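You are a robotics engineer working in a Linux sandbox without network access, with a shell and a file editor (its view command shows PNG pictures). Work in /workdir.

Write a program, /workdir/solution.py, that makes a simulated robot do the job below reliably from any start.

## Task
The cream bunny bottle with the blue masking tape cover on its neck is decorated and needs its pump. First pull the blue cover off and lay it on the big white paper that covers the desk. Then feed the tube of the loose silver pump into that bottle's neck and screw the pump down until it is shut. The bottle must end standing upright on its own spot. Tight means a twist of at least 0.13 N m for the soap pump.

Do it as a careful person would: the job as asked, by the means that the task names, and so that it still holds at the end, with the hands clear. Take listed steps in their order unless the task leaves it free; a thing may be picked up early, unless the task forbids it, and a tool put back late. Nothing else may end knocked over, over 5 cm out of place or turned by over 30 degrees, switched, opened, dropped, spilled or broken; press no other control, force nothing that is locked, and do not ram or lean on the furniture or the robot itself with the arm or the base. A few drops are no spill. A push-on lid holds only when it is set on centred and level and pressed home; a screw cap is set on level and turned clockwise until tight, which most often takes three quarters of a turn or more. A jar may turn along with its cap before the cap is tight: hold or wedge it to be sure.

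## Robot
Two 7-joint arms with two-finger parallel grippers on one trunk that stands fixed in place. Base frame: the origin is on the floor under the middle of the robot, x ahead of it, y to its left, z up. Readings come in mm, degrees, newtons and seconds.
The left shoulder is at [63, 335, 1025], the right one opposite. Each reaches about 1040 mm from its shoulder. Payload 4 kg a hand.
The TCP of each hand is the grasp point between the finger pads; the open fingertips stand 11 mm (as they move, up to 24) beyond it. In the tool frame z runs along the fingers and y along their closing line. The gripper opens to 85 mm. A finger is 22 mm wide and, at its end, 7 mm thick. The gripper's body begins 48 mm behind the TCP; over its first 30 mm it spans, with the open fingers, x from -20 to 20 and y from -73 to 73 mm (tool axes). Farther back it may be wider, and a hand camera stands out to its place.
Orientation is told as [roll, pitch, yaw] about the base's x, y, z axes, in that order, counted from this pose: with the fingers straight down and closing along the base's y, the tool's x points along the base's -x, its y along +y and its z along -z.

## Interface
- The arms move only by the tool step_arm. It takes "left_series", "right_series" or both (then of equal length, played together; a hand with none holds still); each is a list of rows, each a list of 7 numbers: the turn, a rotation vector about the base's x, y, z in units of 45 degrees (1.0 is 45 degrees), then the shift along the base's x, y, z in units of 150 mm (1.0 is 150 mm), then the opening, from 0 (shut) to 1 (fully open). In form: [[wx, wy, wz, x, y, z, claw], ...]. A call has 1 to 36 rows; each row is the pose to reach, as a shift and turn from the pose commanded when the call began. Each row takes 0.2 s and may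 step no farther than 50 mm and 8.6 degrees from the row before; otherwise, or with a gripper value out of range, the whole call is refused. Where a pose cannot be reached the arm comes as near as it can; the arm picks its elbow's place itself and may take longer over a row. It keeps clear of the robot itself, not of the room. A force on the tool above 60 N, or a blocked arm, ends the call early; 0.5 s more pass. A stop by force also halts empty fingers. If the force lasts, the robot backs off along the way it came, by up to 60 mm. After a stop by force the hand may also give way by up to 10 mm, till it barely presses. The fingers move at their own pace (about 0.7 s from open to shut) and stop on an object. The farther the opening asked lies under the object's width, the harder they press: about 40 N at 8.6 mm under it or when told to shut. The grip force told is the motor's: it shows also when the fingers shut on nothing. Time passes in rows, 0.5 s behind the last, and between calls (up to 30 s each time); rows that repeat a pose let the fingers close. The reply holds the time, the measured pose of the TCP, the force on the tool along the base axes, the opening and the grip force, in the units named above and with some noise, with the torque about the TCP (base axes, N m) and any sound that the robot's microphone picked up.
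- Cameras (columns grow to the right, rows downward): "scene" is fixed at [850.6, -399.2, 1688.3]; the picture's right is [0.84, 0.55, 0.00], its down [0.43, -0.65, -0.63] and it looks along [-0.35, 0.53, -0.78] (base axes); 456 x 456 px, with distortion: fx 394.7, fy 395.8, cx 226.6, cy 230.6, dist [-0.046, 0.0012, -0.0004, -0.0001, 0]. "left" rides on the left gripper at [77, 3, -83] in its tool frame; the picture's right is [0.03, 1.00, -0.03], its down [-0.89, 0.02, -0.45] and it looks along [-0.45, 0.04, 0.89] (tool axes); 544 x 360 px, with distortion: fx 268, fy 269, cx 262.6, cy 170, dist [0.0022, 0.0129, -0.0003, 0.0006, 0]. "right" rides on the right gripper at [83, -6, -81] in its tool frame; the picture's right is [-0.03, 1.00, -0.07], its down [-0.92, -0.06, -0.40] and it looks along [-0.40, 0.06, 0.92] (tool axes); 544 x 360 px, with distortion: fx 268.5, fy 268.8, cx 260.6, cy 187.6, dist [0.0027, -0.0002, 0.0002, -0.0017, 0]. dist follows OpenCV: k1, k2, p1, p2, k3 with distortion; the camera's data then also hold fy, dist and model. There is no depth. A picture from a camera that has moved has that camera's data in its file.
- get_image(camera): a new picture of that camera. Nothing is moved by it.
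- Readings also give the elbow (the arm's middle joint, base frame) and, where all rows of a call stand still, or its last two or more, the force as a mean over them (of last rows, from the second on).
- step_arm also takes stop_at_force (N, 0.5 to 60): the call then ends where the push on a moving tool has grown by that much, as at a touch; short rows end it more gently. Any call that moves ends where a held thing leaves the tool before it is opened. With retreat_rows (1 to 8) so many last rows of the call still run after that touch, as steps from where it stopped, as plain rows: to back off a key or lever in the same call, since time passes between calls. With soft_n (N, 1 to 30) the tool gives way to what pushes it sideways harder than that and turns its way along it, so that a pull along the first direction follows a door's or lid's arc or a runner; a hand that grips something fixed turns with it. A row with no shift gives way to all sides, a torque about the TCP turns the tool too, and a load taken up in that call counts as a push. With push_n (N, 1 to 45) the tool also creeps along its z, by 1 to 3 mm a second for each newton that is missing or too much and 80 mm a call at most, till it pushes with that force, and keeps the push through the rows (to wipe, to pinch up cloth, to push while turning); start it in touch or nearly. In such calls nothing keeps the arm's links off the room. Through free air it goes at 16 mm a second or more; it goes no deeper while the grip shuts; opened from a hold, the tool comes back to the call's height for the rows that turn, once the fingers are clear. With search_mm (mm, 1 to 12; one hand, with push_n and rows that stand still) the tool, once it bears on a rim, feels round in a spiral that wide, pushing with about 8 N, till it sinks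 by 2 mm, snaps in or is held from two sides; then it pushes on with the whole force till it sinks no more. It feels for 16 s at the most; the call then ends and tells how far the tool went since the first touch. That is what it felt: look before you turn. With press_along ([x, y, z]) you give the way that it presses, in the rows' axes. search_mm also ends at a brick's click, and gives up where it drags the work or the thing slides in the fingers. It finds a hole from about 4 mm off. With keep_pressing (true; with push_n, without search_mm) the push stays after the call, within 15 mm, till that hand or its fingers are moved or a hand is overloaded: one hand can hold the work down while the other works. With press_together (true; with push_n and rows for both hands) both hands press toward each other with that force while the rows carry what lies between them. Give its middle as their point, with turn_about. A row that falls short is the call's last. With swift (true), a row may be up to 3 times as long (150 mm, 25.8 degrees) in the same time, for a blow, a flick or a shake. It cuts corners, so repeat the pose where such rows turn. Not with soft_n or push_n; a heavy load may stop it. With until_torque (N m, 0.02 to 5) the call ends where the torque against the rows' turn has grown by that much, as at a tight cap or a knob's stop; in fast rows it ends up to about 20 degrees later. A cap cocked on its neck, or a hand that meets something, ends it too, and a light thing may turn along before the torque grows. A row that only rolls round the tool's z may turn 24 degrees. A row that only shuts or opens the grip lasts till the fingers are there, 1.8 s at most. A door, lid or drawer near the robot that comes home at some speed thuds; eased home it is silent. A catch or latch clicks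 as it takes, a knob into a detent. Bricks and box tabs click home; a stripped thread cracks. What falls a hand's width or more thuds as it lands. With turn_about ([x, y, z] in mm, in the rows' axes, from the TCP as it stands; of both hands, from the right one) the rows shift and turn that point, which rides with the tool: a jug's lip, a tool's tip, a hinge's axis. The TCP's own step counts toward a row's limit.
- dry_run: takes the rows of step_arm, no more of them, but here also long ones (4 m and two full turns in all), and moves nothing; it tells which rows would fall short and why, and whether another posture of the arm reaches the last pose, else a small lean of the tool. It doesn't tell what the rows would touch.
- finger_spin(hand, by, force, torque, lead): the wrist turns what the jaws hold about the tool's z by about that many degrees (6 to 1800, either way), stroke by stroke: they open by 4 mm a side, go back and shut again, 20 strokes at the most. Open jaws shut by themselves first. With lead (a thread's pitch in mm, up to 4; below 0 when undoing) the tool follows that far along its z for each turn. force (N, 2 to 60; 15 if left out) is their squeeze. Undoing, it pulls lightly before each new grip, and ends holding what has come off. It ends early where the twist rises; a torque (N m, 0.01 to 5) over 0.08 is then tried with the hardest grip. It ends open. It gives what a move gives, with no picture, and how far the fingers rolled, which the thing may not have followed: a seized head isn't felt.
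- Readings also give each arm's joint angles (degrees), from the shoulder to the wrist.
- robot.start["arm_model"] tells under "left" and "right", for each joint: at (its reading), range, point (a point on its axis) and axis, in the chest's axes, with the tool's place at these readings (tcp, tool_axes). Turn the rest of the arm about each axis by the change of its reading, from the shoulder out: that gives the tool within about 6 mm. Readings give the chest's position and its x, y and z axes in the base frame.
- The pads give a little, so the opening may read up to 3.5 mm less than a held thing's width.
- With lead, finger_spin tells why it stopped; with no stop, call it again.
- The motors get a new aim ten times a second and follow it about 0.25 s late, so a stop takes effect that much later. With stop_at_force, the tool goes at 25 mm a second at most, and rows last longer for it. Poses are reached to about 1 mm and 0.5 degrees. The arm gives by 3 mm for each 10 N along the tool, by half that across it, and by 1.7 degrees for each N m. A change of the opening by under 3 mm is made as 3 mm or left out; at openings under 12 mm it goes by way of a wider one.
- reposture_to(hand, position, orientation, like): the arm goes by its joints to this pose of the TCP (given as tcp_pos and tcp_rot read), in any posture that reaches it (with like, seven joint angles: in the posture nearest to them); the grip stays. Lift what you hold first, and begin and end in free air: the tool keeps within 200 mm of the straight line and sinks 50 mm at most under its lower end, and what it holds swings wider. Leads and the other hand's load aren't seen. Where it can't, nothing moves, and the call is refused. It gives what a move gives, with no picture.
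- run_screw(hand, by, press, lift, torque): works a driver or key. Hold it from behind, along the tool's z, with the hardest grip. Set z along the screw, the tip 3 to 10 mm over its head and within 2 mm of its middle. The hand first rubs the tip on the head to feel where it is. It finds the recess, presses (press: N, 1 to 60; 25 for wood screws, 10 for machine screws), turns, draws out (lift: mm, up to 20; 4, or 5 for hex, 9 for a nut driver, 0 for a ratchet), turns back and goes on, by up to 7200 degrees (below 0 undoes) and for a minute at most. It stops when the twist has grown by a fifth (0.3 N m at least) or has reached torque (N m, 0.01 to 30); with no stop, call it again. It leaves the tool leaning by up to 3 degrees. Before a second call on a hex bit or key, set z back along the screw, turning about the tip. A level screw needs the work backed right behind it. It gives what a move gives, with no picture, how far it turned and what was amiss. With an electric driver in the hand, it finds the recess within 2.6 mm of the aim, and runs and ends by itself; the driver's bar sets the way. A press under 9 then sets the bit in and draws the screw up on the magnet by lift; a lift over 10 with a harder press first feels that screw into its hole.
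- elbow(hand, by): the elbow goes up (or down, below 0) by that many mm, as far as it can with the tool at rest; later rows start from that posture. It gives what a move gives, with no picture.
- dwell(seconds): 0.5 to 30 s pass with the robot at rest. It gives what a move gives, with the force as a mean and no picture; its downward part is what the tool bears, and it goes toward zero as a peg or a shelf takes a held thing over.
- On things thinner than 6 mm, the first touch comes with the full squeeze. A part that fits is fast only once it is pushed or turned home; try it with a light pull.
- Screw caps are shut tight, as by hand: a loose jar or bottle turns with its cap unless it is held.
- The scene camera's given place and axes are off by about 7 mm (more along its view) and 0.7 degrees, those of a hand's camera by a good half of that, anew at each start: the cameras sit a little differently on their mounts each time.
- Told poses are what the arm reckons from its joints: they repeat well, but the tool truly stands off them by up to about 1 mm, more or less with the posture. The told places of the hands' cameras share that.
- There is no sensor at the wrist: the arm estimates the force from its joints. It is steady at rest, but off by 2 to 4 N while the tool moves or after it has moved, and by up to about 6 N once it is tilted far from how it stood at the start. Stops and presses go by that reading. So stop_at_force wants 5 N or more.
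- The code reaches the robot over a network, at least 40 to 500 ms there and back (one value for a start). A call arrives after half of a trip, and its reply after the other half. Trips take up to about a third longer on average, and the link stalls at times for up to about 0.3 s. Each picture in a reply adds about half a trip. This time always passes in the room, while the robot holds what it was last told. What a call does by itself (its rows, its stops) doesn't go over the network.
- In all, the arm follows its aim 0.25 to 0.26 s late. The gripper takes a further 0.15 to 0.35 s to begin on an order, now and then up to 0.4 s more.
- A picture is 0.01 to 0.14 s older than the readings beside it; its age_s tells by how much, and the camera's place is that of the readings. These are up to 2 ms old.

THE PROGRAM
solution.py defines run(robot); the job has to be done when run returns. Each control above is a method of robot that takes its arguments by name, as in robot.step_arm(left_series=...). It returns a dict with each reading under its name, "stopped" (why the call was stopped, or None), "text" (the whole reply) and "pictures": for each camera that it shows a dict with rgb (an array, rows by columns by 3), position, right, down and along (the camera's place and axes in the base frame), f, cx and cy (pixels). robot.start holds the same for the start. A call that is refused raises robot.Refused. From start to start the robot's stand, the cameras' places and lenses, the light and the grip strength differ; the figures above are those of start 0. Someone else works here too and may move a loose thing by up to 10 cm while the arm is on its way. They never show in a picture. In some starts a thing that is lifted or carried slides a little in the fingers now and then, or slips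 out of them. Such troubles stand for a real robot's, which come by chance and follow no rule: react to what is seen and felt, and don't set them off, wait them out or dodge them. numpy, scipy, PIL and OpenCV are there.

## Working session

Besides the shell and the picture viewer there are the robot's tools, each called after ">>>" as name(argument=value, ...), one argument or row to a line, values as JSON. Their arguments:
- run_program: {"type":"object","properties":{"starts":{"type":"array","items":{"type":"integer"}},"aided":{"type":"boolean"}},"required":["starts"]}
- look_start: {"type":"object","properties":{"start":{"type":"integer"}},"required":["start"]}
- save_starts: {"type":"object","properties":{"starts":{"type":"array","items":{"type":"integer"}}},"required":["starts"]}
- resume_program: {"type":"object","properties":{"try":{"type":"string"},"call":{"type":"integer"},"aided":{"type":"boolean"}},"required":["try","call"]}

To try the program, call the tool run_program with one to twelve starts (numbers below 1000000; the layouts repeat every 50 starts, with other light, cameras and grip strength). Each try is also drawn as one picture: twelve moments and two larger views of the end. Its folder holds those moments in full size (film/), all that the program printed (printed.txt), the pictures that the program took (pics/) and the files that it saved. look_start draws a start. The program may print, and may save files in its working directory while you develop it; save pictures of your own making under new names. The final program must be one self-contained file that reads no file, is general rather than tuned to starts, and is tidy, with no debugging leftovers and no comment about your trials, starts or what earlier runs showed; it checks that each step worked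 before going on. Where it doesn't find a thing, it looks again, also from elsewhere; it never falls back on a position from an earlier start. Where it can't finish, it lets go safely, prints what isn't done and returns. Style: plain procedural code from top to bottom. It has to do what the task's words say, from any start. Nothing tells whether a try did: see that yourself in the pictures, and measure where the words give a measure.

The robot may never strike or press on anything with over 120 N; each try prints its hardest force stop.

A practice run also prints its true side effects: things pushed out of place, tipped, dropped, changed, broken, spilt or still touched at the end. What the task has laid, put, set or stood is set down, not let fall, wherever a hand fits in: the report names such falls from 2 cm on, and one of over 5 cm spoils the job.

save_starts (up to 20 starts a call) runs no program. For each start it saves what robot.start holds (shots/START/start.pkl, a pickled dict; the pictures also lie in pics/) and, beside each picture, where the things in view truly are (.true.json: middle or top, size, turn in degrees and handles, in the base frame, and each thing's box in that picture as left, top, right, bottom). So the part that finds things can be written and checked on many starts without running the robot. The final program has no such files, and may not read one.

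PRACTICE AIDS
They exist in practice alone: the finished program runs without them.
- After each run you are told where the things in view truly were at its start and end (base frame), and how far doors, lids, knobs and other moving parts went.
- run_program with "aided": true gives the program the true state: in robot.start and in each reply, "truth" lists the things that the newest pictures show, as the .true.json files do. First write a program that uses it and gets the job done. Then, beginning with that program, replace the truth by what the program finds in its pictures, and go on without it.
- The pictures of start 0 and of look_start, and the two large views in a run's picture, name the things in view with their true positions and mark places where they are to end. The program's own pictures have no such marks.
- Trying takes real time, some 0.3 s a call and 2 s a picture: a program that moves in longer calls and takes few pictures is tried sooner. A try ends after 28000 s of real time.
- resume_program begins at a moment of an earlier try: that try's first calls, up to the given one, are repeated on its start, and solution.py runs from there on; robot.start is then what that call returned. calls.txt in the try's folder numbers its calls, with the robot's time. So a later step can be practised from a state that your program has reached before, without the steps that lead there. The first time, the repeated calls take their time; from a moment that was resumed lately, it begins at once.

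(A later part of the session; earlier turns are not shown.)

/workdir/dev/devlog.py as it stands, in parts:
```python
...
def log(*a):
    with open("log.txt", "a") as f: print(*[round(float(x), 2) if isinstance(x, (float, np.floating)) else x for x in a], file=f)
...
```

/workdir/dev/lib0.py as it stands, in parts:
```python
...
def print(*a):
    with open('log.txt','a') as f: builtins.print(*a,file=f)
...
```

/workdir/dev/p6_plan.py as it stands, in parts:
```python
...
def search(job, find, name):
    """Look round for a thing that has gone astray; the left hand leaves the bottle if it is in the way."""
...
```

>>> run_program(
  starts=[90,52,53,54,55,56,57,58,59,61,62,63],
  aided=true,
)

```text
start 90: the program ran to its end; ended at 570 s after 256 calls; force stops 0; side effects: none; picture: runs/019_start90/film.png
truly, at the start (base frame, mm): soap dispenser bottle middle [786.0, 72.0, 871.0], turned -94.0 degrees; kitchen roll middle [545.0, -319.0, 912.0], turned -35.0 degrees; glitter jar lid middle [616.0, 69.0, 913.0], turned 66.0 degrees; soap pump plunger middle [604.0, -116.0, 809.0], slid to -0.0 (shut 0.0, open 12.0); wood stain jar lid middle [678.0, 214.0, 917.0], turned 91.0 degrees; soap pump middle [699.0, -122.0, 809.0], turned -93.0 degrees; glitter jar middle [616.0, 69.0, 855.0], turned 66.0 degrees; wood stain jar middle [678.0, 214.0, 857.0], turned 91.0 degrees; masking tape cover middle [786.0, 72.0, 942.0], turned -94.0 degrees
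truly, at the end (base frame, mm): soap dispenser bottle middle [782.0, 73.0, 871.0], turned -95.0 degrees; kitchen roll middle [545.0, -319.0, 912.0], turned -35.0 degrees
truly, parts that move: soap pump plunger slides from 0 (shut) to 12 (open) mm: -0 at the start, -0 to -0 on the way, -0 at the end
The pump is shut after 362 degrees, with 0.44 N m.
Done.

start 52: the program ran to its end; ended at 449 s after 230 calls; force stops 0; side effects: none; picture: runs/019_start52/film.png
truly, at the start (base frame, mm): soap dispenser bottle middle [742.0, 181.0, 798.0], turned -84.0 degrees; masking tape cover middle [742.0, 181.0, 864.0], turned -84.0 degrees; soap pump plunger middle [603.0, -19.0, 740.0], slid to -0.0 (shut 0.0, open 11.0); soap pump middle [691.0, -11.0, 740.0], turned -84.0 degrees
truly, at the end (base frame, mm): soap dispenser bottle middle [740.0, 180.0, 798.0], turned -85.0 degrees
truly, parts that move: soap pump plunger slides from 0 (shut) to 11 (open) mm: -0 at the start, -0 to -0 on the way, -0 at the end
The pump is shut after 361 degrees, with 0.77 N m.
Done.

start 53: the program ran to its end; ended at 423 s after 192 calls; force stops 0; side effects: none; picture: runs/019_start53/film.png
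truly, at the start (base frame, mm): soap dispenser bottle middle [789.0, 38.0, 816.0], turned -90.0 degrees; soap pump plunger middle [629.0, -151.0, 757.0], slid to -0.0 (shut 0.0, open 12.0); soap pump middle [718.0, -152.0, 757.0], turned -90.0 degrees
truly, at the end (base frame, mm): soap dispenser bottle middle [786.0, 38.0, 816.0], turned -92.0 degrees
truly, parts that move: soap pump plunger slides from 0 (shut) to 12 (open) mm: -0 at the start, -0 to -0 on the way, -0 at the end
The pump is shut after 361 degrees, with 0.62 N m.
Done.

start 54: the program ran to its end; ended at 424 s after 225 calls; force stops 0; side effects: none; picture: runs/019_start54/film.png
truly, at the start (base frame, mm): soap dispenser bottle middle [829.0, 73.0, 802.0], turned -91.0 degrees; glitter jar lid middle [693.0, 143.0, 842.0], turned -2.0 degrees; glitter jar middle [693.0, 143.0, 787.0], turned -2.0 degrees; soap pump plunger middle [667.0, -112.0, 743.0], slid to -0.0 (shut 0.0, open 12.0)
truly, at the end (base frame, mm): soap dispenser bottle middle [828.0, 73.0, 802.0], turned -92.0 degrees
truly, parts that move: soap pump plunger slides from 0 (shut) to 12 (open) mm: -0 at the start, -0 to -0 on the way, -0 at the end
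The pump is shut after 361 degrees, with 1.01 N m.
Done.

start 55: the program ran to its end; ended at 426 s after 208 calls; force stops 0; side effects: none; picture: runs/019_start55/film.png
truly, at the start (base frame, mm): soap dispenser bottle middle [759.0, 124.0, 810.0], turned -83.0 degrees; glitter jar lid middle [596.0, 125.0, 843.0], turned 94.0 degrees; glitter jar middle [596.0, 125.0, 792.0], turned 94.0 degrees; flat paintbrush middle [620.0, 275.0, 741.0], turned -21.0 degrees; masking tape cover middle [759.0, 124.0, 876.0], turned -83.0 degrees; soap pump plunger middle [625.0, -80.0, 752.0], slid to -0.0 (shut 0.0, open 12.0); soap pump middle [713.0, -70.0, 752.0], turned -83.0 degrees
truly, at the end (base frame, mm): soap dispenser bottle middle [759.0, 124.0, 810.0], turned -85.0 degrees
truly, parts that move: soap pump plunger slides from 0 (shut) to 12 (open) mm: -0 at the start, -0 to -0 on the way, -0 at the end
The pump is shut after 363 degrees, with 1.13 N m.
Done.

start 56: the program ran to its end; ended at 501 s after 233 calls; force stops 0; side effects: none; picture: runs/019_start56/film.png
truly, at the start (base frame, mm): soap dispenser bottle middle [802.0, 103.0, 800.0], turned -87.0 degrees; kitchen roll middle [618.0, -239.0, 838.0], turned -92.0 degrees; funnel middle [602.0, 87.0, 783.0], turned 28.0 degrees; soap pump plunger middle [654.0, -88.0, 742.0], slid to -0.0 (shut 0.0, open 11.0); soap pump middle [742.0, -85.0, 743.0], turned -87.0 degrees
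truly, at the end (base frame, mm): soap dispenser bottle middle [800.0, 104.0, 800.0], turned -89.0 degrees
truly, parts that move: soap pump plunger slides from 0 (shut) to 11 (open) mm: -0 at the start, -0 to -0 on the way, -0 at the end
The pump is shut after 362 degrees, with 0.80 N m.
Done.

start 57: the program ran to its end; ended at 391 s after 191 calls; force stops 0; side effects: none; picture: runs/019_start57/film.png
truly, at the start (base frame, mm): soap dispenser bottle middle [790.0, 139.0, 808.0], turned -88.0 degrees; soap pump plunger middle [637.0, -55.0, 749.0], slid to -0.0 (shut 0.0, open 12.0); masking tape cover middle [790.0, 139.0, 875.0], turned -88.0 degrees; soap pump middle [726.0, -53.0, 749.0], turned -88.0 degrees
truly, at the end (base frame, mm): soap dispenser bottle middle [796.0, 146.0, 808.0], turned -91.0 degrees
truly, parts that move: soap pump plunger slides from 0 (shut) to 12 (open) mm: -0 at the start, -0 to -0 on the way, -0 at the end
The pump is shut after 361 degrees, with 0.85 N m.
Done.

start 58: the program ran to its end; ended at 440 s after 223 calls; force stops 0; side effects: none; picture: runs/019_start58/film.png
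truly, at the start (base frame, mm): soap dispenser bottle middle [756.0, 40.0, 862.0], turned -91.0 degrees; dark wax jar lid middle [590.0, 25.0, 868.0], turned 124.0 degrees; dark wax jar middle [590.0, 25.0, 829.0], turned 124.0 degrees; masking tape cover middle [756.0, 40.0, 933.0], turned -91.0 degrees; soap pump plunger middle [582.0, -153.0, 800.0], slid to -0.0 (shut 0.0, open 12.0); soap pump middle [676.0, -156.0, 801.0], turned -91.0 degrees; flat paintbrush middle [692.0, 278.0, 789.0], turned -34.0 degrees
truly, at the end (base frame, mm): soap dispenser bottle middle [755.0, 39.0, 862.0], turned -93.0 degrees
truly, parts that move: soap pump plunger slides from 0 (shut) to 12 (open) mm: -0 at the start, -0 to -0 on the way, -0 at the end
The pump is shut after 365 degrees, with 0.70 N m.
Done.

start 59: the program ran to its end; ended at 483 s after 249 calls; force stops 0; side effects: none; picture: runs/019_start59/film.png
truly, at the start (base frame, mm): soap dispenser bottle middle [812.0, 201.0, 765.0], turned -83.0 degrees; glitter jar lid middle [577.0, 156.0, 805.0], turned -38.0 degrees; glitter jar middle [577.0, 156.0, 752.0], turned -38.0 degrees; masking tape cover middle [812.0, 201.0, 828.0], turned -83.0 degrees; flat paintbrush middle [721.0, 310.0, 699.0], turned -23.0 degrees; soap pump plunger middle [681.0, 9.0, 709.0], slid to -0.0 (shut 0.0, open 11.0); soap pump middle [765.0, 20.0, 709.0], turned -82.0 degrees
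truly, at the end (base frame, mm): soap dispenser bottle middle [813.0, 199.0, 765.0], turned -85.0 degrees
truly, parts that move: soap pump plunger slides from 0 (shut) to 11 (open) mm: -0 at the start, -0 to -0 on the way, -0 at the end
The pump is shut after 366 degrees, with 0.79 N m.
Done.

start 61: the program ran to its end; ended at 527 s after 219 calls; force stops 0; side effects: none; picture: runs/019_start61/film.png
truly, at the start (base frame, mm): soap dispenser bottle middle [779.0, 63.0, 817.0], turned -88.0 degrees; soap pump plunger middle [628.0, -131.0, 759.0], slid to -0.0 (shut 0.0, open 12.0); glitter jar lid middle [598.0, 43.0, 859.0], turned -9.0 degrees; soap pump middle [717.0, -127.0, 759.0], turned -87.0 degrees; glitter jar middle [598.0, 43.0, 804.0], turned -9.0 degrees; masking tape cover middle [779.0, 63.0, 884.0], turned -88.0 degrees
truly, at the end (base frame, mm): soap dispenser bottle middle [779.0, 62.0, 817.0], turned -88.0 degrees
truly, parts that move: soap pump plunger slides from 0 (shut) to 12 (open) mm: -0 at the start, -0 to -0 on the way, -0 at the end
The pump is shut after 361 degrees, with 0.34 N m.
Done.

start 62: the program ran to its end; ended at 414 s after 193 calls; force stops 0; side effects: none; picture: runs/019_start62/film.png
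truly, at the start (base frame, mm): soap dispenser bottle middle [782.0, 25.0, 787.0], turned -94.0 degrees; wood stain jar lid middle [594.0, 62.0, 827.0], turned -172.0 degrees; frog money bank middle [570.0, -331.0, 769.0], turned -52.0 degrees; wood stain jar middle [594.0, 62.0, 774.0], turned -172.0 degrees; soap pump plunger middle [617.0, -144.0, 730.0], slid to -0.0 (shut 0.0, open 11.0); soap pump middle [703.0, -150.0, 731.0], turned -93.0 degrees; flat paintbrush middle [699.0, 197.0, 720.0], turned 32.0 degrees; masking tape cover middle [782.0, 25.0, 851.0], turned -94.0 degrees; wooden stir stick middle [822.0, -333.0, 718.0], turned -31.0 degrees
truly, at the end (base frame, mm): soap dispenser bottle middle [780.0, 25.0, 787.0], turned -96.0 degrees
truly, parts that move: soap pump plunger slides from 0 (shut) to 11 (open) mm: -0 at the start, -0 to -0 on the way, -0 at the end
The pump is shut after 364 degrees, with 0.72 N m.
Done.

start 63: the program ran to its end; ended at 441 s after 205 calls; force stops 0; side effects: none; picture: runs/019_start63/film.png
truly, at the start (base frame, mm): soap dispenser bottle middle [767.0, 54.0, 884.0], turned -94.0 degrees; soap pump plunger middle [581.0, -136.0, 820.0], slid to -0.0 (shut 0.0, open 13.0); soap pump middle [677.0, -143.0, 821.0], turned -94.0 degrees
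truly, at the end (base frame, mm): soap dispenser bottle middle [766.0, 55.0, 884.0], turned -95.0 degrees
truly, parts that move: soap pump plunger slides from 0 (shut) to 13 (open) mm: -0 at the start, -0 to -0 on the way, -0 at the end
The pump is shut after 362 degrees, with 0.54 N m.
Done.
```

```bash
cd /workdir; cat > dev/sum.py <<'E'
import sys,re,numpy as np
num=lambda s:[float(x) for x in re.findall(r'-?\d+\.?\d*(?:e-?\d+)?',s.replace('np.float64',''))]
for d in sys.argv[1:]:
    L=open(d+'/log.txt').read().split('\n'); g=lambda k:[l for l in L if l.startswith(k)]
    out=[d.split('/')[-1]]
    try:
        s=g('survey'); out.append('n%d s%.2f'%(len(s),num(s[0])[3]))
        if 'err' in s[0]: out.append('e%s'%num(s[0].split('err')[1])[:3])
        out.append('L%s'%[int(num(l)[0]) for l in g('left')]); out.append('C%d'%num(g('cover (')[0])[0]); out.append('spot%s'%[int(x) for x in num(g('spot')[0])[:3]])
        out.append('str%s'%[int(x) for x in num(g('stroke')[0])[:2]]); m=num(g('mouth')[-1]); out.append('mouth%s'%m[3:7]); out.append('pick%s'%[int(num(l)[0]) for l in g('pick')])
        out.append('seen%.2f/%.2f'%(min(num(l)[3] for l in g('pump seen')),min(num(l)[4] for l in g('pump seen'))))
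        H=np.array([num(l)[:9] for l in g('held [')]); out.append('slide%.1f sup%.2f'%(np.linalg.norm(H[:,:3]-H[:,3:6],axis=1).max(),H[:,6:].max(1).min()))
        out.append('off%s'%[num(l)[0] for l in g('tube off')]); out.append('dep%s'%[round(num(l)[2],1) for l in g('depth')])
        S=np.array([num(l)[:6] for l in g('standing')]); out.append('st%.2f/%.2f z%.1f'%(S[:,3].min(),S[:,4].min(),S[-1,2]))
        K=np.array([num(l) for l in g('STROKE')]); out.append('lag%d T%s'%((K[:,2]-K[:,1]).max(),[x for x in K[:,0].tolist() if x]))
        l=g('standing')[-1]
        if 'btilt' in l: out.append('h%s'%num(l.split(' h ')[1])[0]); out.append('maxtilt%d'%max(num(x.split('btilt')[1])[0] for x in L if 'btilt' in x))
    except Exception as e: out.append('?'+repr(e))
    print(*[o.replace(', ',',') for o in out])
    for l in L:
        if l.startswith(('TROUBLE','REFUSED','search','lost')) or ('!' in l and re.search('heard: (?!pop)|blocked|left the|short|60 N',l)): print('     ',re.sub(' +',' ',l)[:130])
E
python3 dev/sum.py runs/019_*; grep -v view runs/019_start57/log.txt | sed -n '/^left/,/^spot/p' | cut -c1-130
```

```text
019_start52 n1 s0.99 e[-0.8,-0.03,-0.74] L[1] C-11 spot[10,-4,-96] str[67,13] mouth[0.7,1.15,0.47,-1.8] pick[0] seen0.48/0.45 slide0.8 sup0.40 off[1.03] dep[7.0,-1.7] st0.51/0.54 z-4.4 lag2 T[0.3,0.77] h137.8 maxtilt1
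      REFUSED it found no way there; nothing moved [ 24. 44. -1. 55. 79. -12. -27.]
019_start53 n1 s1.01 e[-1.9,-0.28,0.84] L[0] C-12 spot[10,-16,-96] str[66,12] mouth[0.69,-0.3,-1.67,-1.59] pick[0] seen0.44/0.43 slide1.3 sup0.43 off[0.39] dep[7.5,-1.6] st0.56/0.54 z-3.2 lag2 T[0.62] h138.6 maxtilt1
019_start54 n1 s1.00 e[0.08,-0.73,0.75] L[34] C-11 spot[10,-4,-96] str[58,10] mouth[0.71,0.41,0.25,-1.74] pick[7] seen0.52/0.50 slide0.7 sup0.42 off[0.41] dep[7.4,-1.6] st0.54/0.52 z-4.5 lag5 T[1.01] h138.2 maxtilt0
019_start55 n1 s1.00 e[0.64,-0.98,0.73] L[0] C-12 spot[10,-4,-96] str[78,27] mouth[0.71,0.23,0.26,-2.04] pick[0] seen0.46/0.41 slide0.9 sup0.37 off[1.8] dep[8.2,-0.8] st0.51/0.39 z-4.3 lag1 T[1.13] h137.8 maxtilt0
019_start56 n1 s0.99 e[0.5,-0.2,1.29] L[0] C-11 spot[11,-16,-96] str[36,0] mouth[0.7,-0.06,-1.12,0.26] pick[43] seen0.52/0.50 slide1.3 sup0.44 off[0.82] dep[7.7,-0.8] st0.53/0.61 z-4.6 lag2 T[0.8] h138.4 maxtilt1
      REFUSED it found no way there; nothing moved [ 27. 39. 0. 72. 83. -9. -80.]
019_start57 n1 s1.01 e[-1.32,0.27,1.22] L[0] C-12 spot[10,-16,-96] str[66,12] mouth[0.7,1.38,-0.12,-1.95] pick[0] seen0.44/0.39 slide0.9 sup0.39 off[0.25] dep[9.1,0.7] st0.51/0.55 z-1.1 lag1 T[0.85] h138.6 maxtilt0
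019_start58 n1 s1.06 e[-1.51,-0.75,2.26] L[0] C-12 spot[10,-16,-96] str[66,12] mouth[0.69,0.53,-1.03,-0.99] pick[16] seen0.42/0.43 slide0.9 sup0.44 off[0.33] dep[6.9,-2.5] st0.56/0.64 z-5.3 lag1 T[0.07,-0.04,0.02,0.7] h138.8 maxtilt1
019_start59 n1 s0.96 e[0.97,-0.15,0.48] L[9] C-11 spot[10,-4,-96] str[67,22] mouth[0.69,0.5,-1.41,-0.38] pick[0] seen0.50/0.49 slide2.8 sup0.51 off[1.21] dep[-1.3,-1.4] st0.58/0.66 z-4.4 lag22 T[0.79] h138.8 maxtilt1
019_start61 n1 s1.00 e[-1.15,0.5,0.28] L[3] C-11 spot[10,-4,-96] str[77,35] mouth[0.67,-0.39,-0.36,0.8] pick[6] seen0.51/0.49 slide0.4 sup0.41 off[0.62] dep[7.1,-2.1] st0.58/0.60 z-5.2 lag8 T[0.05,0.34] h138.2 maxtilt1
019_start62 n1 s0.96 e[-1.09,0.52,-0.51] L[1] C-11 spot[10,-4,-96] str[71,17] mouth[0.66,-0.78,-0.02,-1.54] pick[0] seen0.47/0.41 slide2.4 sup0.41 off[0.51] dep[6.9,-1.9] st0.55/0.53 z-4.9 lag1 T[0.72] h138.2 maxtilt0
019_start63 n1 s1.08 e[-0.07,-1.25,-0.53] L[0] C-12 spot[10,-28,-96] str[66,12] mouth[0.7,-0.84,0.08,-1.47] pick[17] seen0.40/0.34 slide3.3 sup0.48 off[0.28] dep[8.7,-0.3] st0.61/0.67 z-3.5 lag2 T[0.14,0.54] h138.1 maxtilt1
019_start90 n1 s1.07 e[-1.13,0.45,0.43] L[70] C-11 spot[10,-28,-96] str[46,25] mouth[0.66,-0.69,1.9,-0.77] pick[8] seen0.51/0.46 slide1.1 sup0.46 off[1.09] dep[6.8,-2.1] st0.58/0.66 z-6.0 lag1 T[0.44] h138.3 maxtilt1
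      REFUSED it found no way there; nothing moved [ 20. 35. 0. 68. 109. -26. -102.]
left 0.0
    l 110.4 [-19.48  48.03 329.62] az -80.2 pt 24.0 F [7.8, -8.1, -3.4] M -0.84 gap 85.2 q [-11  60   2  38 -68  89  98] [-12  60 
    l 111.8 [ -8.78  50.33 191.52] az -80.1 pt 23.8 F [6.3, -6.9, -2.4] M -0.8 gap 85.2 q [-12  70   0  43 -67  83 111] 
cover seen right [0.43 0.75 0.  ]
    l 115.5 [ -9.38  50.23 113.52] az -79.7 pt 24.2 F [6.6, -6.7, -2.7] M -0.76 gap 85.2 q [-12  76   0  43 -68  80 117] 
cover seen right [0.5  0.89 0.  ]
    l 119.1 [-8.98 50.83 39.92] az -79.7 pt 24.2 F [5.7, -6.1, -1.4] M -0.66 gap 85.2 q [-12  84  -1  39 -68  78 121] 
cover seen right [1.16 2.86 0.  ]
    l 121.7 [-1.48  9.63 20.72] az -80.4 pt 23.9 F [6.8, -7.6, -1.2] M -0.79 gap 85.2 q [ -8  87   0  36 -70  76 119] 
cover seen right [0.88 2.45 0.  ]
    l 122.5 [-1.38  9.93 21.22] az -80.2 pt 23.9 F [6.9, -7.7, -1.0] M -0.81 gap 85.2 q [ -8  87   0  36 -70  76 119] 
    l 124.3 [-1.48  9.93 22.02] az -80.0 pt 23.9 F [6.9, -6.5, 0.2] M -0.92 gap 64.8 q [ -8  86   0  36 -70  76 120] 
cover (np.float64(-12.267579951522848), np.float64(35.0), 45)
    r 128.8 [-43.78 -30.47 329.82] az 35.2 pt 45.0 F [0.4, 0.7, -1.4] M 0.09 gap 85.2 q [31 43  0 57 -4 36  6] [32 42  0 57 -4 36 
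    r 130.1 [-43.98 -31.07 199.32] az 34.7 pt 44.8 F [-2.3, 3.9, -0.6] M -0.43 gap 60.4 q [31 49 -2 69 -4 17  7] 
cover seen right [ 0.44 -0.85  0.  ]
    r 131.8 [ -9.68  -7.77 156.32] az 35.3 pt 45.1 F [-1.9, 0.9, 1.5] M -0.24 gap 60.4 q [31 58 -2 59 -4 19  7] 
    r 133.6 [-10.08  -7.27 156.92] az 35.2 pt 45.0 F [-2.5, 1.4, 1.4] M -0.16 gap 31.2 q [31 57 -2 59 -4 19  7] 
    r 134.9 [ -9.48  -7.77 161.52] az 35.3 pt 45.1 F [-1.0, 1.3, 0.0] M -0.16 gap 31.2 q [31 57 -2 59 -4 20  7] 
      ! heard: pop
    r 136.3 [ -9.38  -7.37 168.52] az 35.3 pt 45.1 F [-1.4, 2.6, -1.5] M -0.12 gap 31.2 q [31 57 -2 58 -4 20  7] 
    r 137.8 [ -9.28  -7.67 175.12] az 35.2 pt 45.0 F [0.9, 0.8, -2.2] M 0.08 gap 31.2 q [31 56 -2 58 -4 21  7] 
    r 139.2 [ -9.28  -6.97 180.32] az 35.2 pt 45.0 F [0.1, 1.9, -1.6] M -0.18 gap 31.2 q [31 56 -2 58 -4 22  7] 
    r 140.6 [ -9.18  -7.67 186.42] az 35.2 pt 45.0 F [0.7, 2.8, -2.0] M -0.13 gap 31.2 q [31 56 -2 57 -4 22  7] 
    r 141.9 [ -9.48  -7.57 192.92] az 35.2 pt 45.0 F [0.5, 3.0, -2.0] M -0.17 gap 31.2 q [31 55 -2 57 -4 23  7] 
    r 143.3 [ -9.28  -7.37 198.12] az 35.2 pt 45.1 F [0.7, 2.1, -1.0] M -0.03 gap 31.2 q [31 55 -2 56 -4 24  6] 
spot 10.23 [-16.   -96.    10.06] 30
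```

```bash
cd /workdir; grep -E "^(standing|turned|depth|mouth|    l|STROKE|twists)" runs/019_start57/log.txt | sed -n '/^mouth/,$p' | sed 's/  */ /g' | cut -c1-170 | head -50; echo; grep -v view runs/019_start59/log.txt | sed -n '/^held before/,/^STROKE/p' | sed 's/  */ /g'| cut -c1-170; grep -E "^(held|STROKE)" runs/019_start63/log.txt runs/019_start62/log.txt| sed 's/  */ /g'| cut -c20-190; grep STROKE runs/019_start59/log.txt
```

```text
mouth [ 1.7 -0.39 -3.16] 0.7 | err [ 1.38 -0.12 -1.95] tilt 0
depth [0.38 0.75 9.14]
depth [-1.92 1.06 0.73] | err [-0.55 -0.58 1.23] axis err [-0.26 -0.37 0. ] yaw 74.0 tilt 0 h 142.6 pl -0.0 btilt 0 byaw -89.0
turned 17.79 -0.75 -0.08 [5.9, -7.6, -3.3] 38.9
turned 35.98 -0.97 -0.15 [8.1, -7.2, -2.8] 39.1
turned 54.01 -0.88 -0.3 [7.2, -11.1, -2.3] 39.2
standing [-1.91 1.21 -0.92] 0.59 0.86 0.66 | err [-0.53 1.09 0.57] axis err [ 0.38 0.27 -0. ] yaw 20.0 tilt 0 h 141.6 pl -0.0 btilt 0 byaw -88.0
STROKE 0 54.66 54.01
standing [-1.83 1.42 -2.22] 0.59 0.83 -1.24 | err [-0.46 1.3 0.28] axis err [ 0.46 0.22 -0. ] yaw -87.0 tilt 0 h 140.6 pl -0.0 btilt 0 byaw -88.0
turned 174.84 -0.75 0.14 [6.8, -6.4, -2.2] 20.1
turned 193.04 -0.87 -0.17 [7.3, -7.0, -3.1] 20.1
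turned 211.08 -0.96 0.06 [7.1, -5.9, -2.4] 20.2
standing [-1.68 0.99 -2.73] 0.52 0.55 5.85 | err [-0.3 1.87 0.76] axis err [ 0.83 0.04 -0.01] yaw -141.0 tilt 0 h 139.6 pl -0.0 btilt 0 byaw -88.0
STROKE 0 216.93 211.08
turned 234.83 -0.93 -0.03 [7.2, -6.6, -4.5] 19.8
turned 252.91 -0.91 -0.07 [6.8, -6.6, -4.6] 19.9
turned 270.98 -0.92 -0.16 [7.1, -6.3, -4.8] 19.6
standing [-1.23 0.27 -2.99] 0.51 0.55 -0.79 | err [0.15 1.15 0.5 ] axis err [ 0.36 0.03 -0. ] yaw 164.0 tilt 0 h 139.6 pl -0.0 btilt 0 byaw -88.0
STROKE 0 270.2 270.98
turned 288.26 -0.86 -0.06 [6.6, -6.6, -2.7] 23.5
turned 305.95 -0.84 -0.12 [6.3, -7.0, -2.6] 23.7
turned 323.94 -1.04 -0.01 [8.8, -7.5, -2.6] 23.3
standing [-1.02 -0.06 -3.94] 0.52 0.74 -1.18 | err [0.36 1.34 0.55] axis err [0.47 0.55 0. ] yaw 111.0 tilt 0 h 138.6 pl -0.0 btilt 0 byaw -88.0
STROKE 0 322.76 323.94
turned 340.44 -1.06 0.39 [8.4, -6.7, -3.3] 23.4
turned 358.34 -1.01 0.02 [7.7, -7.0, -3.0] 23.2
turned 360.15 -0.7 -0.13 [5.9, -8.7, -1.3] 22.7
turned 362.8 -1.75 0.74 [9.0, -5.7, -2.0] 23.3
twists [0.75 1.74 0.69 1.71 0.36 1.36 0.69 1.36]
twists [-0.16 0.63 -0.17 0.64 -0.16 0.65 -0.16 0.63]
standing [-2.7 -0.19 -4.55] 0.55 0.88 -1.88 | err [-0.33 0.69 -0.05] axis err [ 0.26 0.34 -0. ] yaw 73.0 tilt 0 h 138.6 pl -0.0 btilt 0 byaw -90.0
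STROKE 0.85 360.92 362.8
 l 362.6 [-2.78 11.23 20.42] az -81.4 pt 23.9 F [6.1, -7.1, -2.7] M -0.73 gap 85.2 q [ -8 88 0 33 -69 78 118] 
 l 364.0 [-8.88 51.73 39.02] az -81.4 pt 24.0 F [8.2, -6.6, -3.5] M -1.17 gap 85.2 q [-12 86 0 34 -68 81 119] 
 l 365.4 [ -9.18 52.23 189.72] az -81.4 pt 24.2 F [6.0, -6.4, -3.5] M -0.72 gap 85.2 q [-12 71 1 40 -67 85 110] 
 l 366.7 [-32.38 47.03 330.32] az -81.4 pt 24.1 F [6.2, -4.7, -4.8] M -0.84 gap 85.2 q [-12 58 -1 41 -65 89 100] 
standing [ 3.74 5.25 -1.11] 0.59 0.88 1.55 | err [-1.88 -1.87 3.38] axis err [-0.18 -0.19 -0. ] yaw 72.0 tilt 0 h 138.6 pl -0.0 btilt 0 byaw -91.0
 l 383.0 [-32.08 47.03 330.12] az -81.4 pt 23.9 F [6.1, -6.9, -4.0] M -0.79 gap 85.2 q [-12 58 -1 41 -65 89 100] 
 l 387.2 [-268.98 -8.07 493.12] az -99.5 pt 58.2 F [3.8, -3.7, -2.1] M -0.47 gap 85.2 q [ 4 26 0 47 -33 107 33] [ 4 24 0 61 -32 96 40]
 l 390.6 [-488.68 110.63 493.22] az -2.4 pt 85.0 F [0.4, -1.9, -2.2] M 0.02 gap 85.2 q [ 19 -10 -1 82 1 104 -19] [ 20 -10 0 81 2 104 -20]

held before | err [0.04 1. 2.75] axis err [-1.27 -2.97 0.08] yaw 75.0 tilt 3 h 296.2 pl -0.0 btilt 1 byaw -83.0
held [-3.37 -0. 14.81] [-5.6 1.05 13.41] [0.49 0.56 0.56] | err [ 0.17 -1.33 1.15] axis err [ 0.33 0.62 -0.04] yaw 75.0 tilt 3 h 296.2 pl -0.0 btilt 1 byaw -83.0
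 r 264.3 [ -4.47 -14.75 287.89] az 67.2 pt 16.5 F [-1.2, -0.8, 0.5] M -0.17 gap 30.4 q [ 16 68 -13 45 -77 38 104] 
held before | err [ 0.31 -0.91 -0.71] axis err [0.71 1.17 0.01] yaw 76.0 tilt 1 h 292.1 pl -0.0 btilt 1 byaw -83.0
held [-5.6 1.05 13.41] [-4.53 1.13 13.21] [0.57 0.57 0.57] | err [ 0.44 -0.84 0.38] axis err [0.7 1.14 0.01] yaw 76.0 tilt 1 h 292.1 pl -0.0 btilt 1 byaw -83.0
 r 266.1 [ -3.67 -14.65 272.89] az 67.2 pt 16.5 F [-1.3, -1.2, 0.3] M -0.12 gap 30.4 q [ 16 69 -14 45 -78 38 106] 
 r 269.6 [ -4.27 -14.85 232.79] az 67.1 pt 16.5 F [0.5, -1.6, 0.5] M 0.11 gap 30.4 q [ 16 72 -16 45 -80 37 112] 
held before | err [ 0.66 -0.95 0.28] axis err [0.67 1.15 0.01] yaw 76.0 tilt 1 h 234.7 pl -0.0 btilt 1 byaw -83.0
held [-4.53 1.13 13.21] [-4.54 0.98 13.56] [0.5 0.5 0.51] | err [ 0.64 -0.58 0.17] axis err [0.87 1.63 0.01] yaw 76.0 tilt 1 h 234.7 pl -0.0 btilt 1 byaw -83.0
tube off 1.21
 r 273.2 [ -3.67 -14.15 185.99] az 66.9 pt 16.2 F [-0.6, -1.3, -0.9] M -0.22 gap 30.4 q [ 15 77 -19 45 -82 36 118] 
held before | err [ 0.33 -0.88 -0.57] axis err [0.5 1.47 0.01] yaw 75.0 tilt 2 h 186.8 pl -0.0 btilt 1 byaw -83.0
held [-4.54 0.98 13.56] [-3.89 0.91 13.63] [0.53 0.53 0.53] | err [ 0.36 -0.62 0.04] axis err [0.23 0.85 0.01] yaw 75.0 tilt 2 h 186.8 pl -0.0 btilt 1 byaw -83.0
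 r 275.3 [ -4.07 -15.05 176.89] az 66.9 pt 16.7 F [1.5, 0.0, -0.2] M 0.17 gap 30.4 q [ 15 78 -19 44 -82 36 118] 
 r 281.6 [ -3.87 -14.45 144.79] az 67.0 pt 16.3 F [0.2, -0.2, 2.3] M -0.08 gap 29.9 q [ 15 82 -20 43 -82 36 121] 
 ! stopped in row 26 (right hand): the force on the tool changed by as much as was asked; the commanded pose now lies on the row's line, as far along as the tool got
depth [ 0.13 0.52 -1.33]
 r 283.9 [ -3.87 -14.35 144.69] az 67.0 pt 16.3 F [0.4, 0.7, 2.2] M -0.13 gap 29.9 q [ 15 82 -20 43 -82 36 121] 
 ! stopped in row 6 (right hand): the force on the tool changed by as much as was asked; the commanded pose now lies on the row's line, as far along as the tool got
depth [ 0.13 0.62 -1.43] | err [0.62 0.18 0.71] axis err [-0.17 0.89 0.01] yaw 73.0 tilt 1 h 142.9 pl -0.0 btilt 1 byaw -83.0
 r 287.0 [ -6.67 -12.95 144.59] az 52.3 pt 16.4 F [-1.5, -0.5, 1.1] M 0.09 gap 29.9 q [ 17 76 -24 59 -129 25 164] 
turned 14.71 -0.21 0.08 [0.0, 0.2, -2.2] 47.8
 r 289.9 [ -8.77 -10.65 144.49] az 37.1 pt 16.5 F [-1.7, -1.4, -0.2] M 0.08 gap 29.9 q [ 39 72 11 66 -171 32 163] 
turned 29.9 -0.15 0.08 [-0.1, -0.1, -2.0] 47.6
 r 292.9 [-10.17 -7.95 144.39] az 22.2 pt 16.6 F [-1.3, -0.5, -0.2] M -0.01 gap 29.9 q [ 67 87 66 64 -175 16 104] 
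turned 44.8 -0.34 -0.01 [0.0, 0.6, -0.8] 47.6
 r 294.6 [-10.27 -7.85 144.29] az 22.2 pt 16.5 F [-0.7, -1.2, 0.9] M 0.13 gap 44.9 q [ 67 87 66 64 -175 16 104] 
 r 296.5 [-70.17 -33.35 160.09] az 22.2 pt 19.9 F [-2.6, -0.9, 1.2] M 0.05 gap 44.9 q [ 76 85 72 81 -160 24 87] 
 r 299.2 [-28.07 -74.95 160.39] az 66.9 pt 20.0 F [-2.5, 1.1, 1.8] M -0.3 gap 44.9 q [ 43 89 76 61 -153 80 99] 
standing [-0.51 1.05 -1.55] 0.6 0.93 4.49 | err [0.98 0.14 1.53] axis err [0.09 0.45 0. ] yaw 28.0 tilt 1 h 141.9 pl -0.0 btilt 1 byaw -83.0
STROKE 0 49.29 44.8
g.txt:held before | err [ 1.11 2.38 -0.86] axis err [ 0.25 -0.16 -0. ] yaw 73.0 tilt 0 h 294.2 pl -0.0 btilt 0 byaw -94.0
g.txt:held [-3.12 -0. 13.9 ] [-3.73 -1.62 11.11] [0.45 0.48 0.48] | err [-1.53 0.45 -0.49] axis err [ 0.28 -0.05 -0. ] yaw 73.0 tilt 0 h 294.2 pl -0.0 btilt 0 byaw -94.0
g.txt:held before | err [-2.06 1.34 -0.51] axis err [ 0.38 0.02 -0. ] yaw 73.0 tilt 0 h 288.6 pl -0.0 btilt 0 byaw -94.0
g.txt:held [-3.73 -1.62 11.11] [-3.18 -0.81 8.89] [0.47 0.48 0.48] | err [-2.08 -0.72 0.76] axis err [ 0.72 0.77 -0.01] yaw 73.0 tilt 0 h 288.6 pl -0.0 btilt 0 byaw -94.0
g.txt:held before | err [-1.36 0.2 0.4 ] axis err [0.71 1.08 0.01] yaw 73.0 tilt 1 h 236.9 pl -0.0 btilt 0 byaw -94.0
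g.txt:held [-3.18 -0.81 8.89] [-2.88 -1.05 8.96] [0.5 0.49 0.49] | err [-1.52 0.45 0.67] axis err [0.57 0.78 0.01] yaw 73.0 tilt 1 h 236.9 pl -0.0 btilt 0 byaw -94.0
g.txt:held before | err [-2.33 -0.05 0.97] axis err [0.63 0.76 0.01] yaw 73.0 tilt 1 h 179.6 pl -0.0 btilt 0 byaw -94.0
g.txt:held [-2.88 -1.05 8.96] [-2.65 -1.17 7.98] [0.51 0.51 0.51] | err [-2.78 -0.79 1.5 ] axis err [1.09 1.79 0.01] yaw 73.0 tilt 1 h 179.6 pl -0.0 btilt 0 byaw -94.0
g.txt:STROKE 0 56.28 53.74
g.txt:STROKE 0 216.91 214.39
g.txt:STROKE 0 270.94 270.69
g.txt:STROKE 0 324.19 324.72
g.txt:STROKE 0.14 346.15 345.96
g.txt:STROKE 0.54 362.09 364.41
g.txt:held before | err [1.1 1.44 0.36] axis err [-0.71 -2.4 0.05] yaw 78.0 tilt 3 h 296.6 pl -0.0 btilt 0 byaw -94.0
g.txt:held [-2.65 -0. 14.64] [-4.33 -1.22 13.53] [0.54 0.55 0.54] | err [-0.58 0.32 -0.83] axis err [ 0.82 1.49 -0.09] yaw 78.0 tilt 3 h 296.6 pl -0.0 btilt 0 byaw -94.0
g.txt:held before | err [-0.58 0.57 -1. ] axis err [0.57 1.38 0.01] yaw 78.0 tilt 1 h 290.4 pl -0.0 btilt 0 byaw -94.0
g.txt:held [-4.33 -1.22 13.53] [-4.17 -0.47 12.76] [0.53 0.53 0.53] | err [-0.09 -0.32 -0.64] axis err [0.36 0.74 0.01] yaw 78.0 tilt 1 h 290.4 pl -0.0 btilt 0 byaw -94.0
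g.txt:held before | err [-0.52 -0.63 -0.96] axis err [0.66 0.7 0.01] yaw 78.0 tilt 1 h 233.4 pl -0.0 btilt 0 byaw -94.0
g.txt:held [-4.17 -0.47 12.76] [-3.89 -0.71 12.96] [0.52 0.52 0.52] | err [-0.66 -0.3 -0.74] axis err [0.59 0.51 0.01] yaw 78.0 tilt 1 h 233.4 pl -0.0 btilt 0 byaw -94.0
g.txt:held before | err [ 0.21 1.49 -0.82] axis err [-0.5 -1.8 0.03] yaw 76.0 tilt 2 h 185.8 pl -0.0 btilt 0 byaw -94.0
g.txt:held [-3.89 -0.71 12.96] [-4.22 -0.44 11.9 ] [0.41 0.41 0.41] | err [ 0.1 0.36 -0.84] axis err [ 0.51 0.93 -0.04] yaw 76.0 tilt 2 h 185.8 pl -0.0 btilt 0 byaw -94.0
g.txt:STROKE 0 56.17 53.28
g.txt:STROKE 0 216.8 213.51
g.txt:STROKE 0 269.48 270.8
g.txt:STROKE 0 322.94 323.23
g.txt:STROKE 0.72 363.56 365.26
STROKE 0 49.29 44.8
STROKE 0 209.13 205.87
STROKE 0 252.75 251.96
STROKE 0 298.71 297.67
STROKE 0 343.42 343.49
STROKE 0 364.84 387.68
STROKE 0.79 366.12 368.72
```

```bash
cd /workdir && ls dev && wc -l dev/p*.py && cat dev/build.py && cat dev/p0_head.py dev/p1_cam.py
```

```text
a1.py
a10.py
a11.py
a12.py
a2.py
a3.py
a4.py
a5.py
a6.py
a7.py
a8.py
a9.py
b1.py
b2.py
b3.py
b4.py
brief.sh
build.py
cache
cam.py
clutter.png
clutter.py
devlog.py
e1.py
e2.py
e3.py
e4.py
e5.py
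e6.py
e7.py
e8.py
e9.py
jobs.py
kin.py
lib0.py
m0.png
m12.png
m24.png
m36.png
m48.png
mont.py
off.py
p0_head.py
p1_cam.py
p2_cover.py
p3_desk.py
p4_shape.py
p5_arms.py
p6_plan.py
p7_cover.py
p8_pump.py
p9_run.py
sub.py
sum.py
t.png
tile.py
   67 dev/p0_head.py
   85 dev/p1_cam.py
   48 dev/p2_cover.py
  124 dev/p3_desk.py
  124 dev/p4_shape.py
  172 dev/p5_arms.py
  102 dev/p6_plan.py
  166 dev/p7_cover.py
  297 dev/p8_pump.py
   53 dev/p9_run.py
 1238 total
import glob,sys
src=''.join(open(f).read() for f in sorted(glob.glob('/workdir/dev/p[0-9]_*.py')))
if 'final' in sys.argv: src=''.join(l for l in src.splitlines(True) if not l.rstrip().endswith('#D'))
else: src+=open('/workdir/dev/devlog.py').read()
compile(src,'s','exec'); open('/workdir/solution.py','w').write(src); print(len(src.splitlines()),'lines')
"""Uncover the bunny bottle, lay the cover on the paper and screw the pump in.

The left hand steadies the bottle by its foot; the right hand does the work.
Lengths are in mm and angles in degrees, in the base frame unless said otherwise.
The shapes of the things are given for a bottle 145 mm tall and are scaled to the
size that is measured.
"""
import itertools
import warnings

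import cv2
import numpy as np
from scipy import ndimage
from scipy.optimize import least_squares
from scipy.spatial.transform import Rotation

HANDS = ("left", "right")
SIDES = (("left", 1), ("right", -1))
UP = np.array([0.0, 0.0, 1.0])
FINGERS_DOWN = np.diag([-1.0, 1.0, -1.0])
WRIST = 310          # from the wrist to the TCP
REACH = 722          # from the shoulder to the wrist, with the elbow still a little bent
FREE_AIR = 330       # above the desk, clear of all that stands on it
SIDE_PITCH = 20      # of the right hand at the upright collar
COLLAR_BITE = 3      # the pads take the collar this far above its middle

FOOT_WIDTH = 62.5
NECK_TOP = 145
COVER_MIDDLE = 139
COVER_WIDTH = 31
COLLAR_WIDTH = 32
COLLAR_SHUT = 138.5  # height of the collar's middle when screwed down
TUBE_LENGTH = 121    # from the collar's middle
THREAD_LEAD = 3.8
SPOUT_REACH = 57     # from the pump's axis
TIGHT = 0.3          # N m; the 0.13 asked for, and a margin for the readings


# ---------------------------------------------------------------- geometry

def unit(v):
    v = np.asarray(v, float)
    return v / np.maximum(np.linalg.norm(v, axis=-1, keepdims=True), 1e-9)


def turn(vector):
    return Rotation.from_rotvec(vector, degrees=True).as_matrix()


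def level(azimuth):
    a = np.radians(azimuth)
    return np.stack([np.cos(a), np.sin(a), 0 * a], -1)


def bearing(v):
    return float(np.degrees(np.arctan2(v[1], v[0])))


def wrapped(angle):
    return (angle + 180) % 360 - 180


def attitude(azimuth, pitch, camera_up=True):
    """Tool axes with the fingers toward azimuth, pitched down, closing level."""
    z = level(azimuth) * np.cos(np.radians(pitch)) - UP * np.sin(np.radians(pitch))
    y = level(azimuth + (-90 if camera_up else 90))
    return np.column_stack([np.cross(y, z), y, z])


# ---------------------------------------------------------------- pictures

def make_view(camera, picture, tool=None):
    """An undistorted picture, with a mask of what the open fingers leave visible."""
    lens = np.array([[picture["f"], 0, picture["cx"]],
                     [0, picture.get("fy", picture["f"]), picture["cy"]], [0, 0, 1.0]])
    size = picture["rgb"].shape[1::-1]
    distortion = np.array(picture.get("dist", [0] * 5), float)
    maps = cv2.initUndistortRectifyMap(lens, distortion, None, lens, size, cv2.CV_32FC1)
    rgb = cv2.remap(np.asarray(picture["rgb"], np.uint8), *maps, cv2.INTER_CUBIC,
                    borderMode=cv2.BORDER_REPLICATE)
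    view = {"camera": camera, "rgb": rgb, "lens": lens,
            "eye": np.array(picture["position"], float),
            "axes": np.column_stack([picture[k] for k in ("right", "down", "along")]),
            "visible": np.ones(rgb.shape[:2], np.uint8)}
    if tool is not None:
        for side, box in itertools.product((-1, 1), (((-13, 13), (40, 58), (-30, 14)),
                                                     ((-22, 22), (30, 78), (-60, -22)),
                                                     ((-30, 30), (0, 78), (-70, -45)))):
            corners = np.array(list(itertools.product(*box))) * [1, side, 1]
            outline = project(view, corners @ tool[1].T + tool[0]).astype(np.int32)
            cv2.fillConvexPoly(view["visible"], cv2.convexHull(outline), 0)
    return view


def corrected(view, mounts):
    """The view with the error of its camera's mount taken out."""
    error = mounts[view["camera"]]
    return dict(view, eye=view["eye"] + view["axes"] @ error[:3], axes=view["axes"] @ turn(error[3:]))


def project(view, points):
    q = (points - view["eye"]) @ (view["axes"] @ view["lens"].T)
    return q[..., :2] / np.maximum(q[..., 2:], 1.0)


def rays(view, pixels):
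    pixels = np.asarray(pixels, float)
    q = np.concatenate([pixels, np.ones_like(pixels[..., :1])], -1)
    return unit(q @ (view["axes"] @ np.linalg.inv(view["lens"])).T)


def meeting_point(eyes, directions):
    across = np.eye(3) - directions[:, :, None] * directions[:, None, :]
    return np.linalg.lstsq(across.sum(0), np.einsum("nij,nj->i", across, eyes), rcond=None)[0]


def ray_gaps(a, b, pixels_a, pixels_b):
    """How far matched rays of two views miss each other, in pixels."""
    ra, rb, base = rays(a, pixels_a), rays(b, pixels_b), unit(b["eye"] - a["eye"])
    na, nb = np.cross(base, ra), np.cross(base, rb)
    return a["lens"][0, 0] * (na * rb).sum(1) / np.sqrt((na ** 2 + nb ** 2).sum(1) + 1e-6)


def calibrate(views):
    """Mount errors (shift, turn) of the cameras that make matched features agree."""
    sift = cv2.SIFT_create(1200, contrastThreshold=0.015, enable_precise_upscale=True)
    features = [sift.detectAndCompute(cv2.cvtColor(v["rgb"], cv2.COLOR_RGB2GRAY), v["visible"])
                for v in views]
    pairs = []
    for i, j in itertools.combinations(range(len(views)), 2):
        (spots_i, looks_i), (spots_j, looks_j) = features[i], features[j]
        if min(len(spots_i), len(spots_j)) < 8 or np.linalg.norm(views[i]["eye"] - views[j]["eye"]) < 60:
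            continue
        good = [m for m, other in cv2.BFMatcher().knnMatch(looks_i, looks_j, 2)
                if m.distance < 0.75 * other.distance and spots_i[m.queryIdx].size < 12]
        if len(good) >= 8:
            a = np.array([spots_i[m.queryIdx].pt for m in good])
            b = np.array([spots_j[m.trainIdx].pt for m in good])
            keep = np.abs(ray_gaps(views[i], views[j], a, b)) < 8
            pairs.append((i, j, a[keep], b[keep]))
    cameras = HANDS + ("scene",)
    spread = np.outer([1, 1, 2], [2.5, 2.5, 3.5, 0.3, 0.3, 0.3]).ravel()

    def misfit(x):
        mounts = dict(zip(cameras, (x * spread).reshape(3, 6)))
        moved = [corrected(v, mounts) for v in views]
        return np.concatenate([ray_gaps(moved[i], moved[j], a, b) for i, j, a, b in pairs] + [0.2 * x] * 8)

    x = np.zeros(18)
    for tolerance in (2.0, 0.5):
        x = least_squares(misfit, x, loss="cauchy", f_scale=tolerance, max_nfev=15).x
    return dict(zip(cameras, (x * spread).reshape(3, 6)))
```

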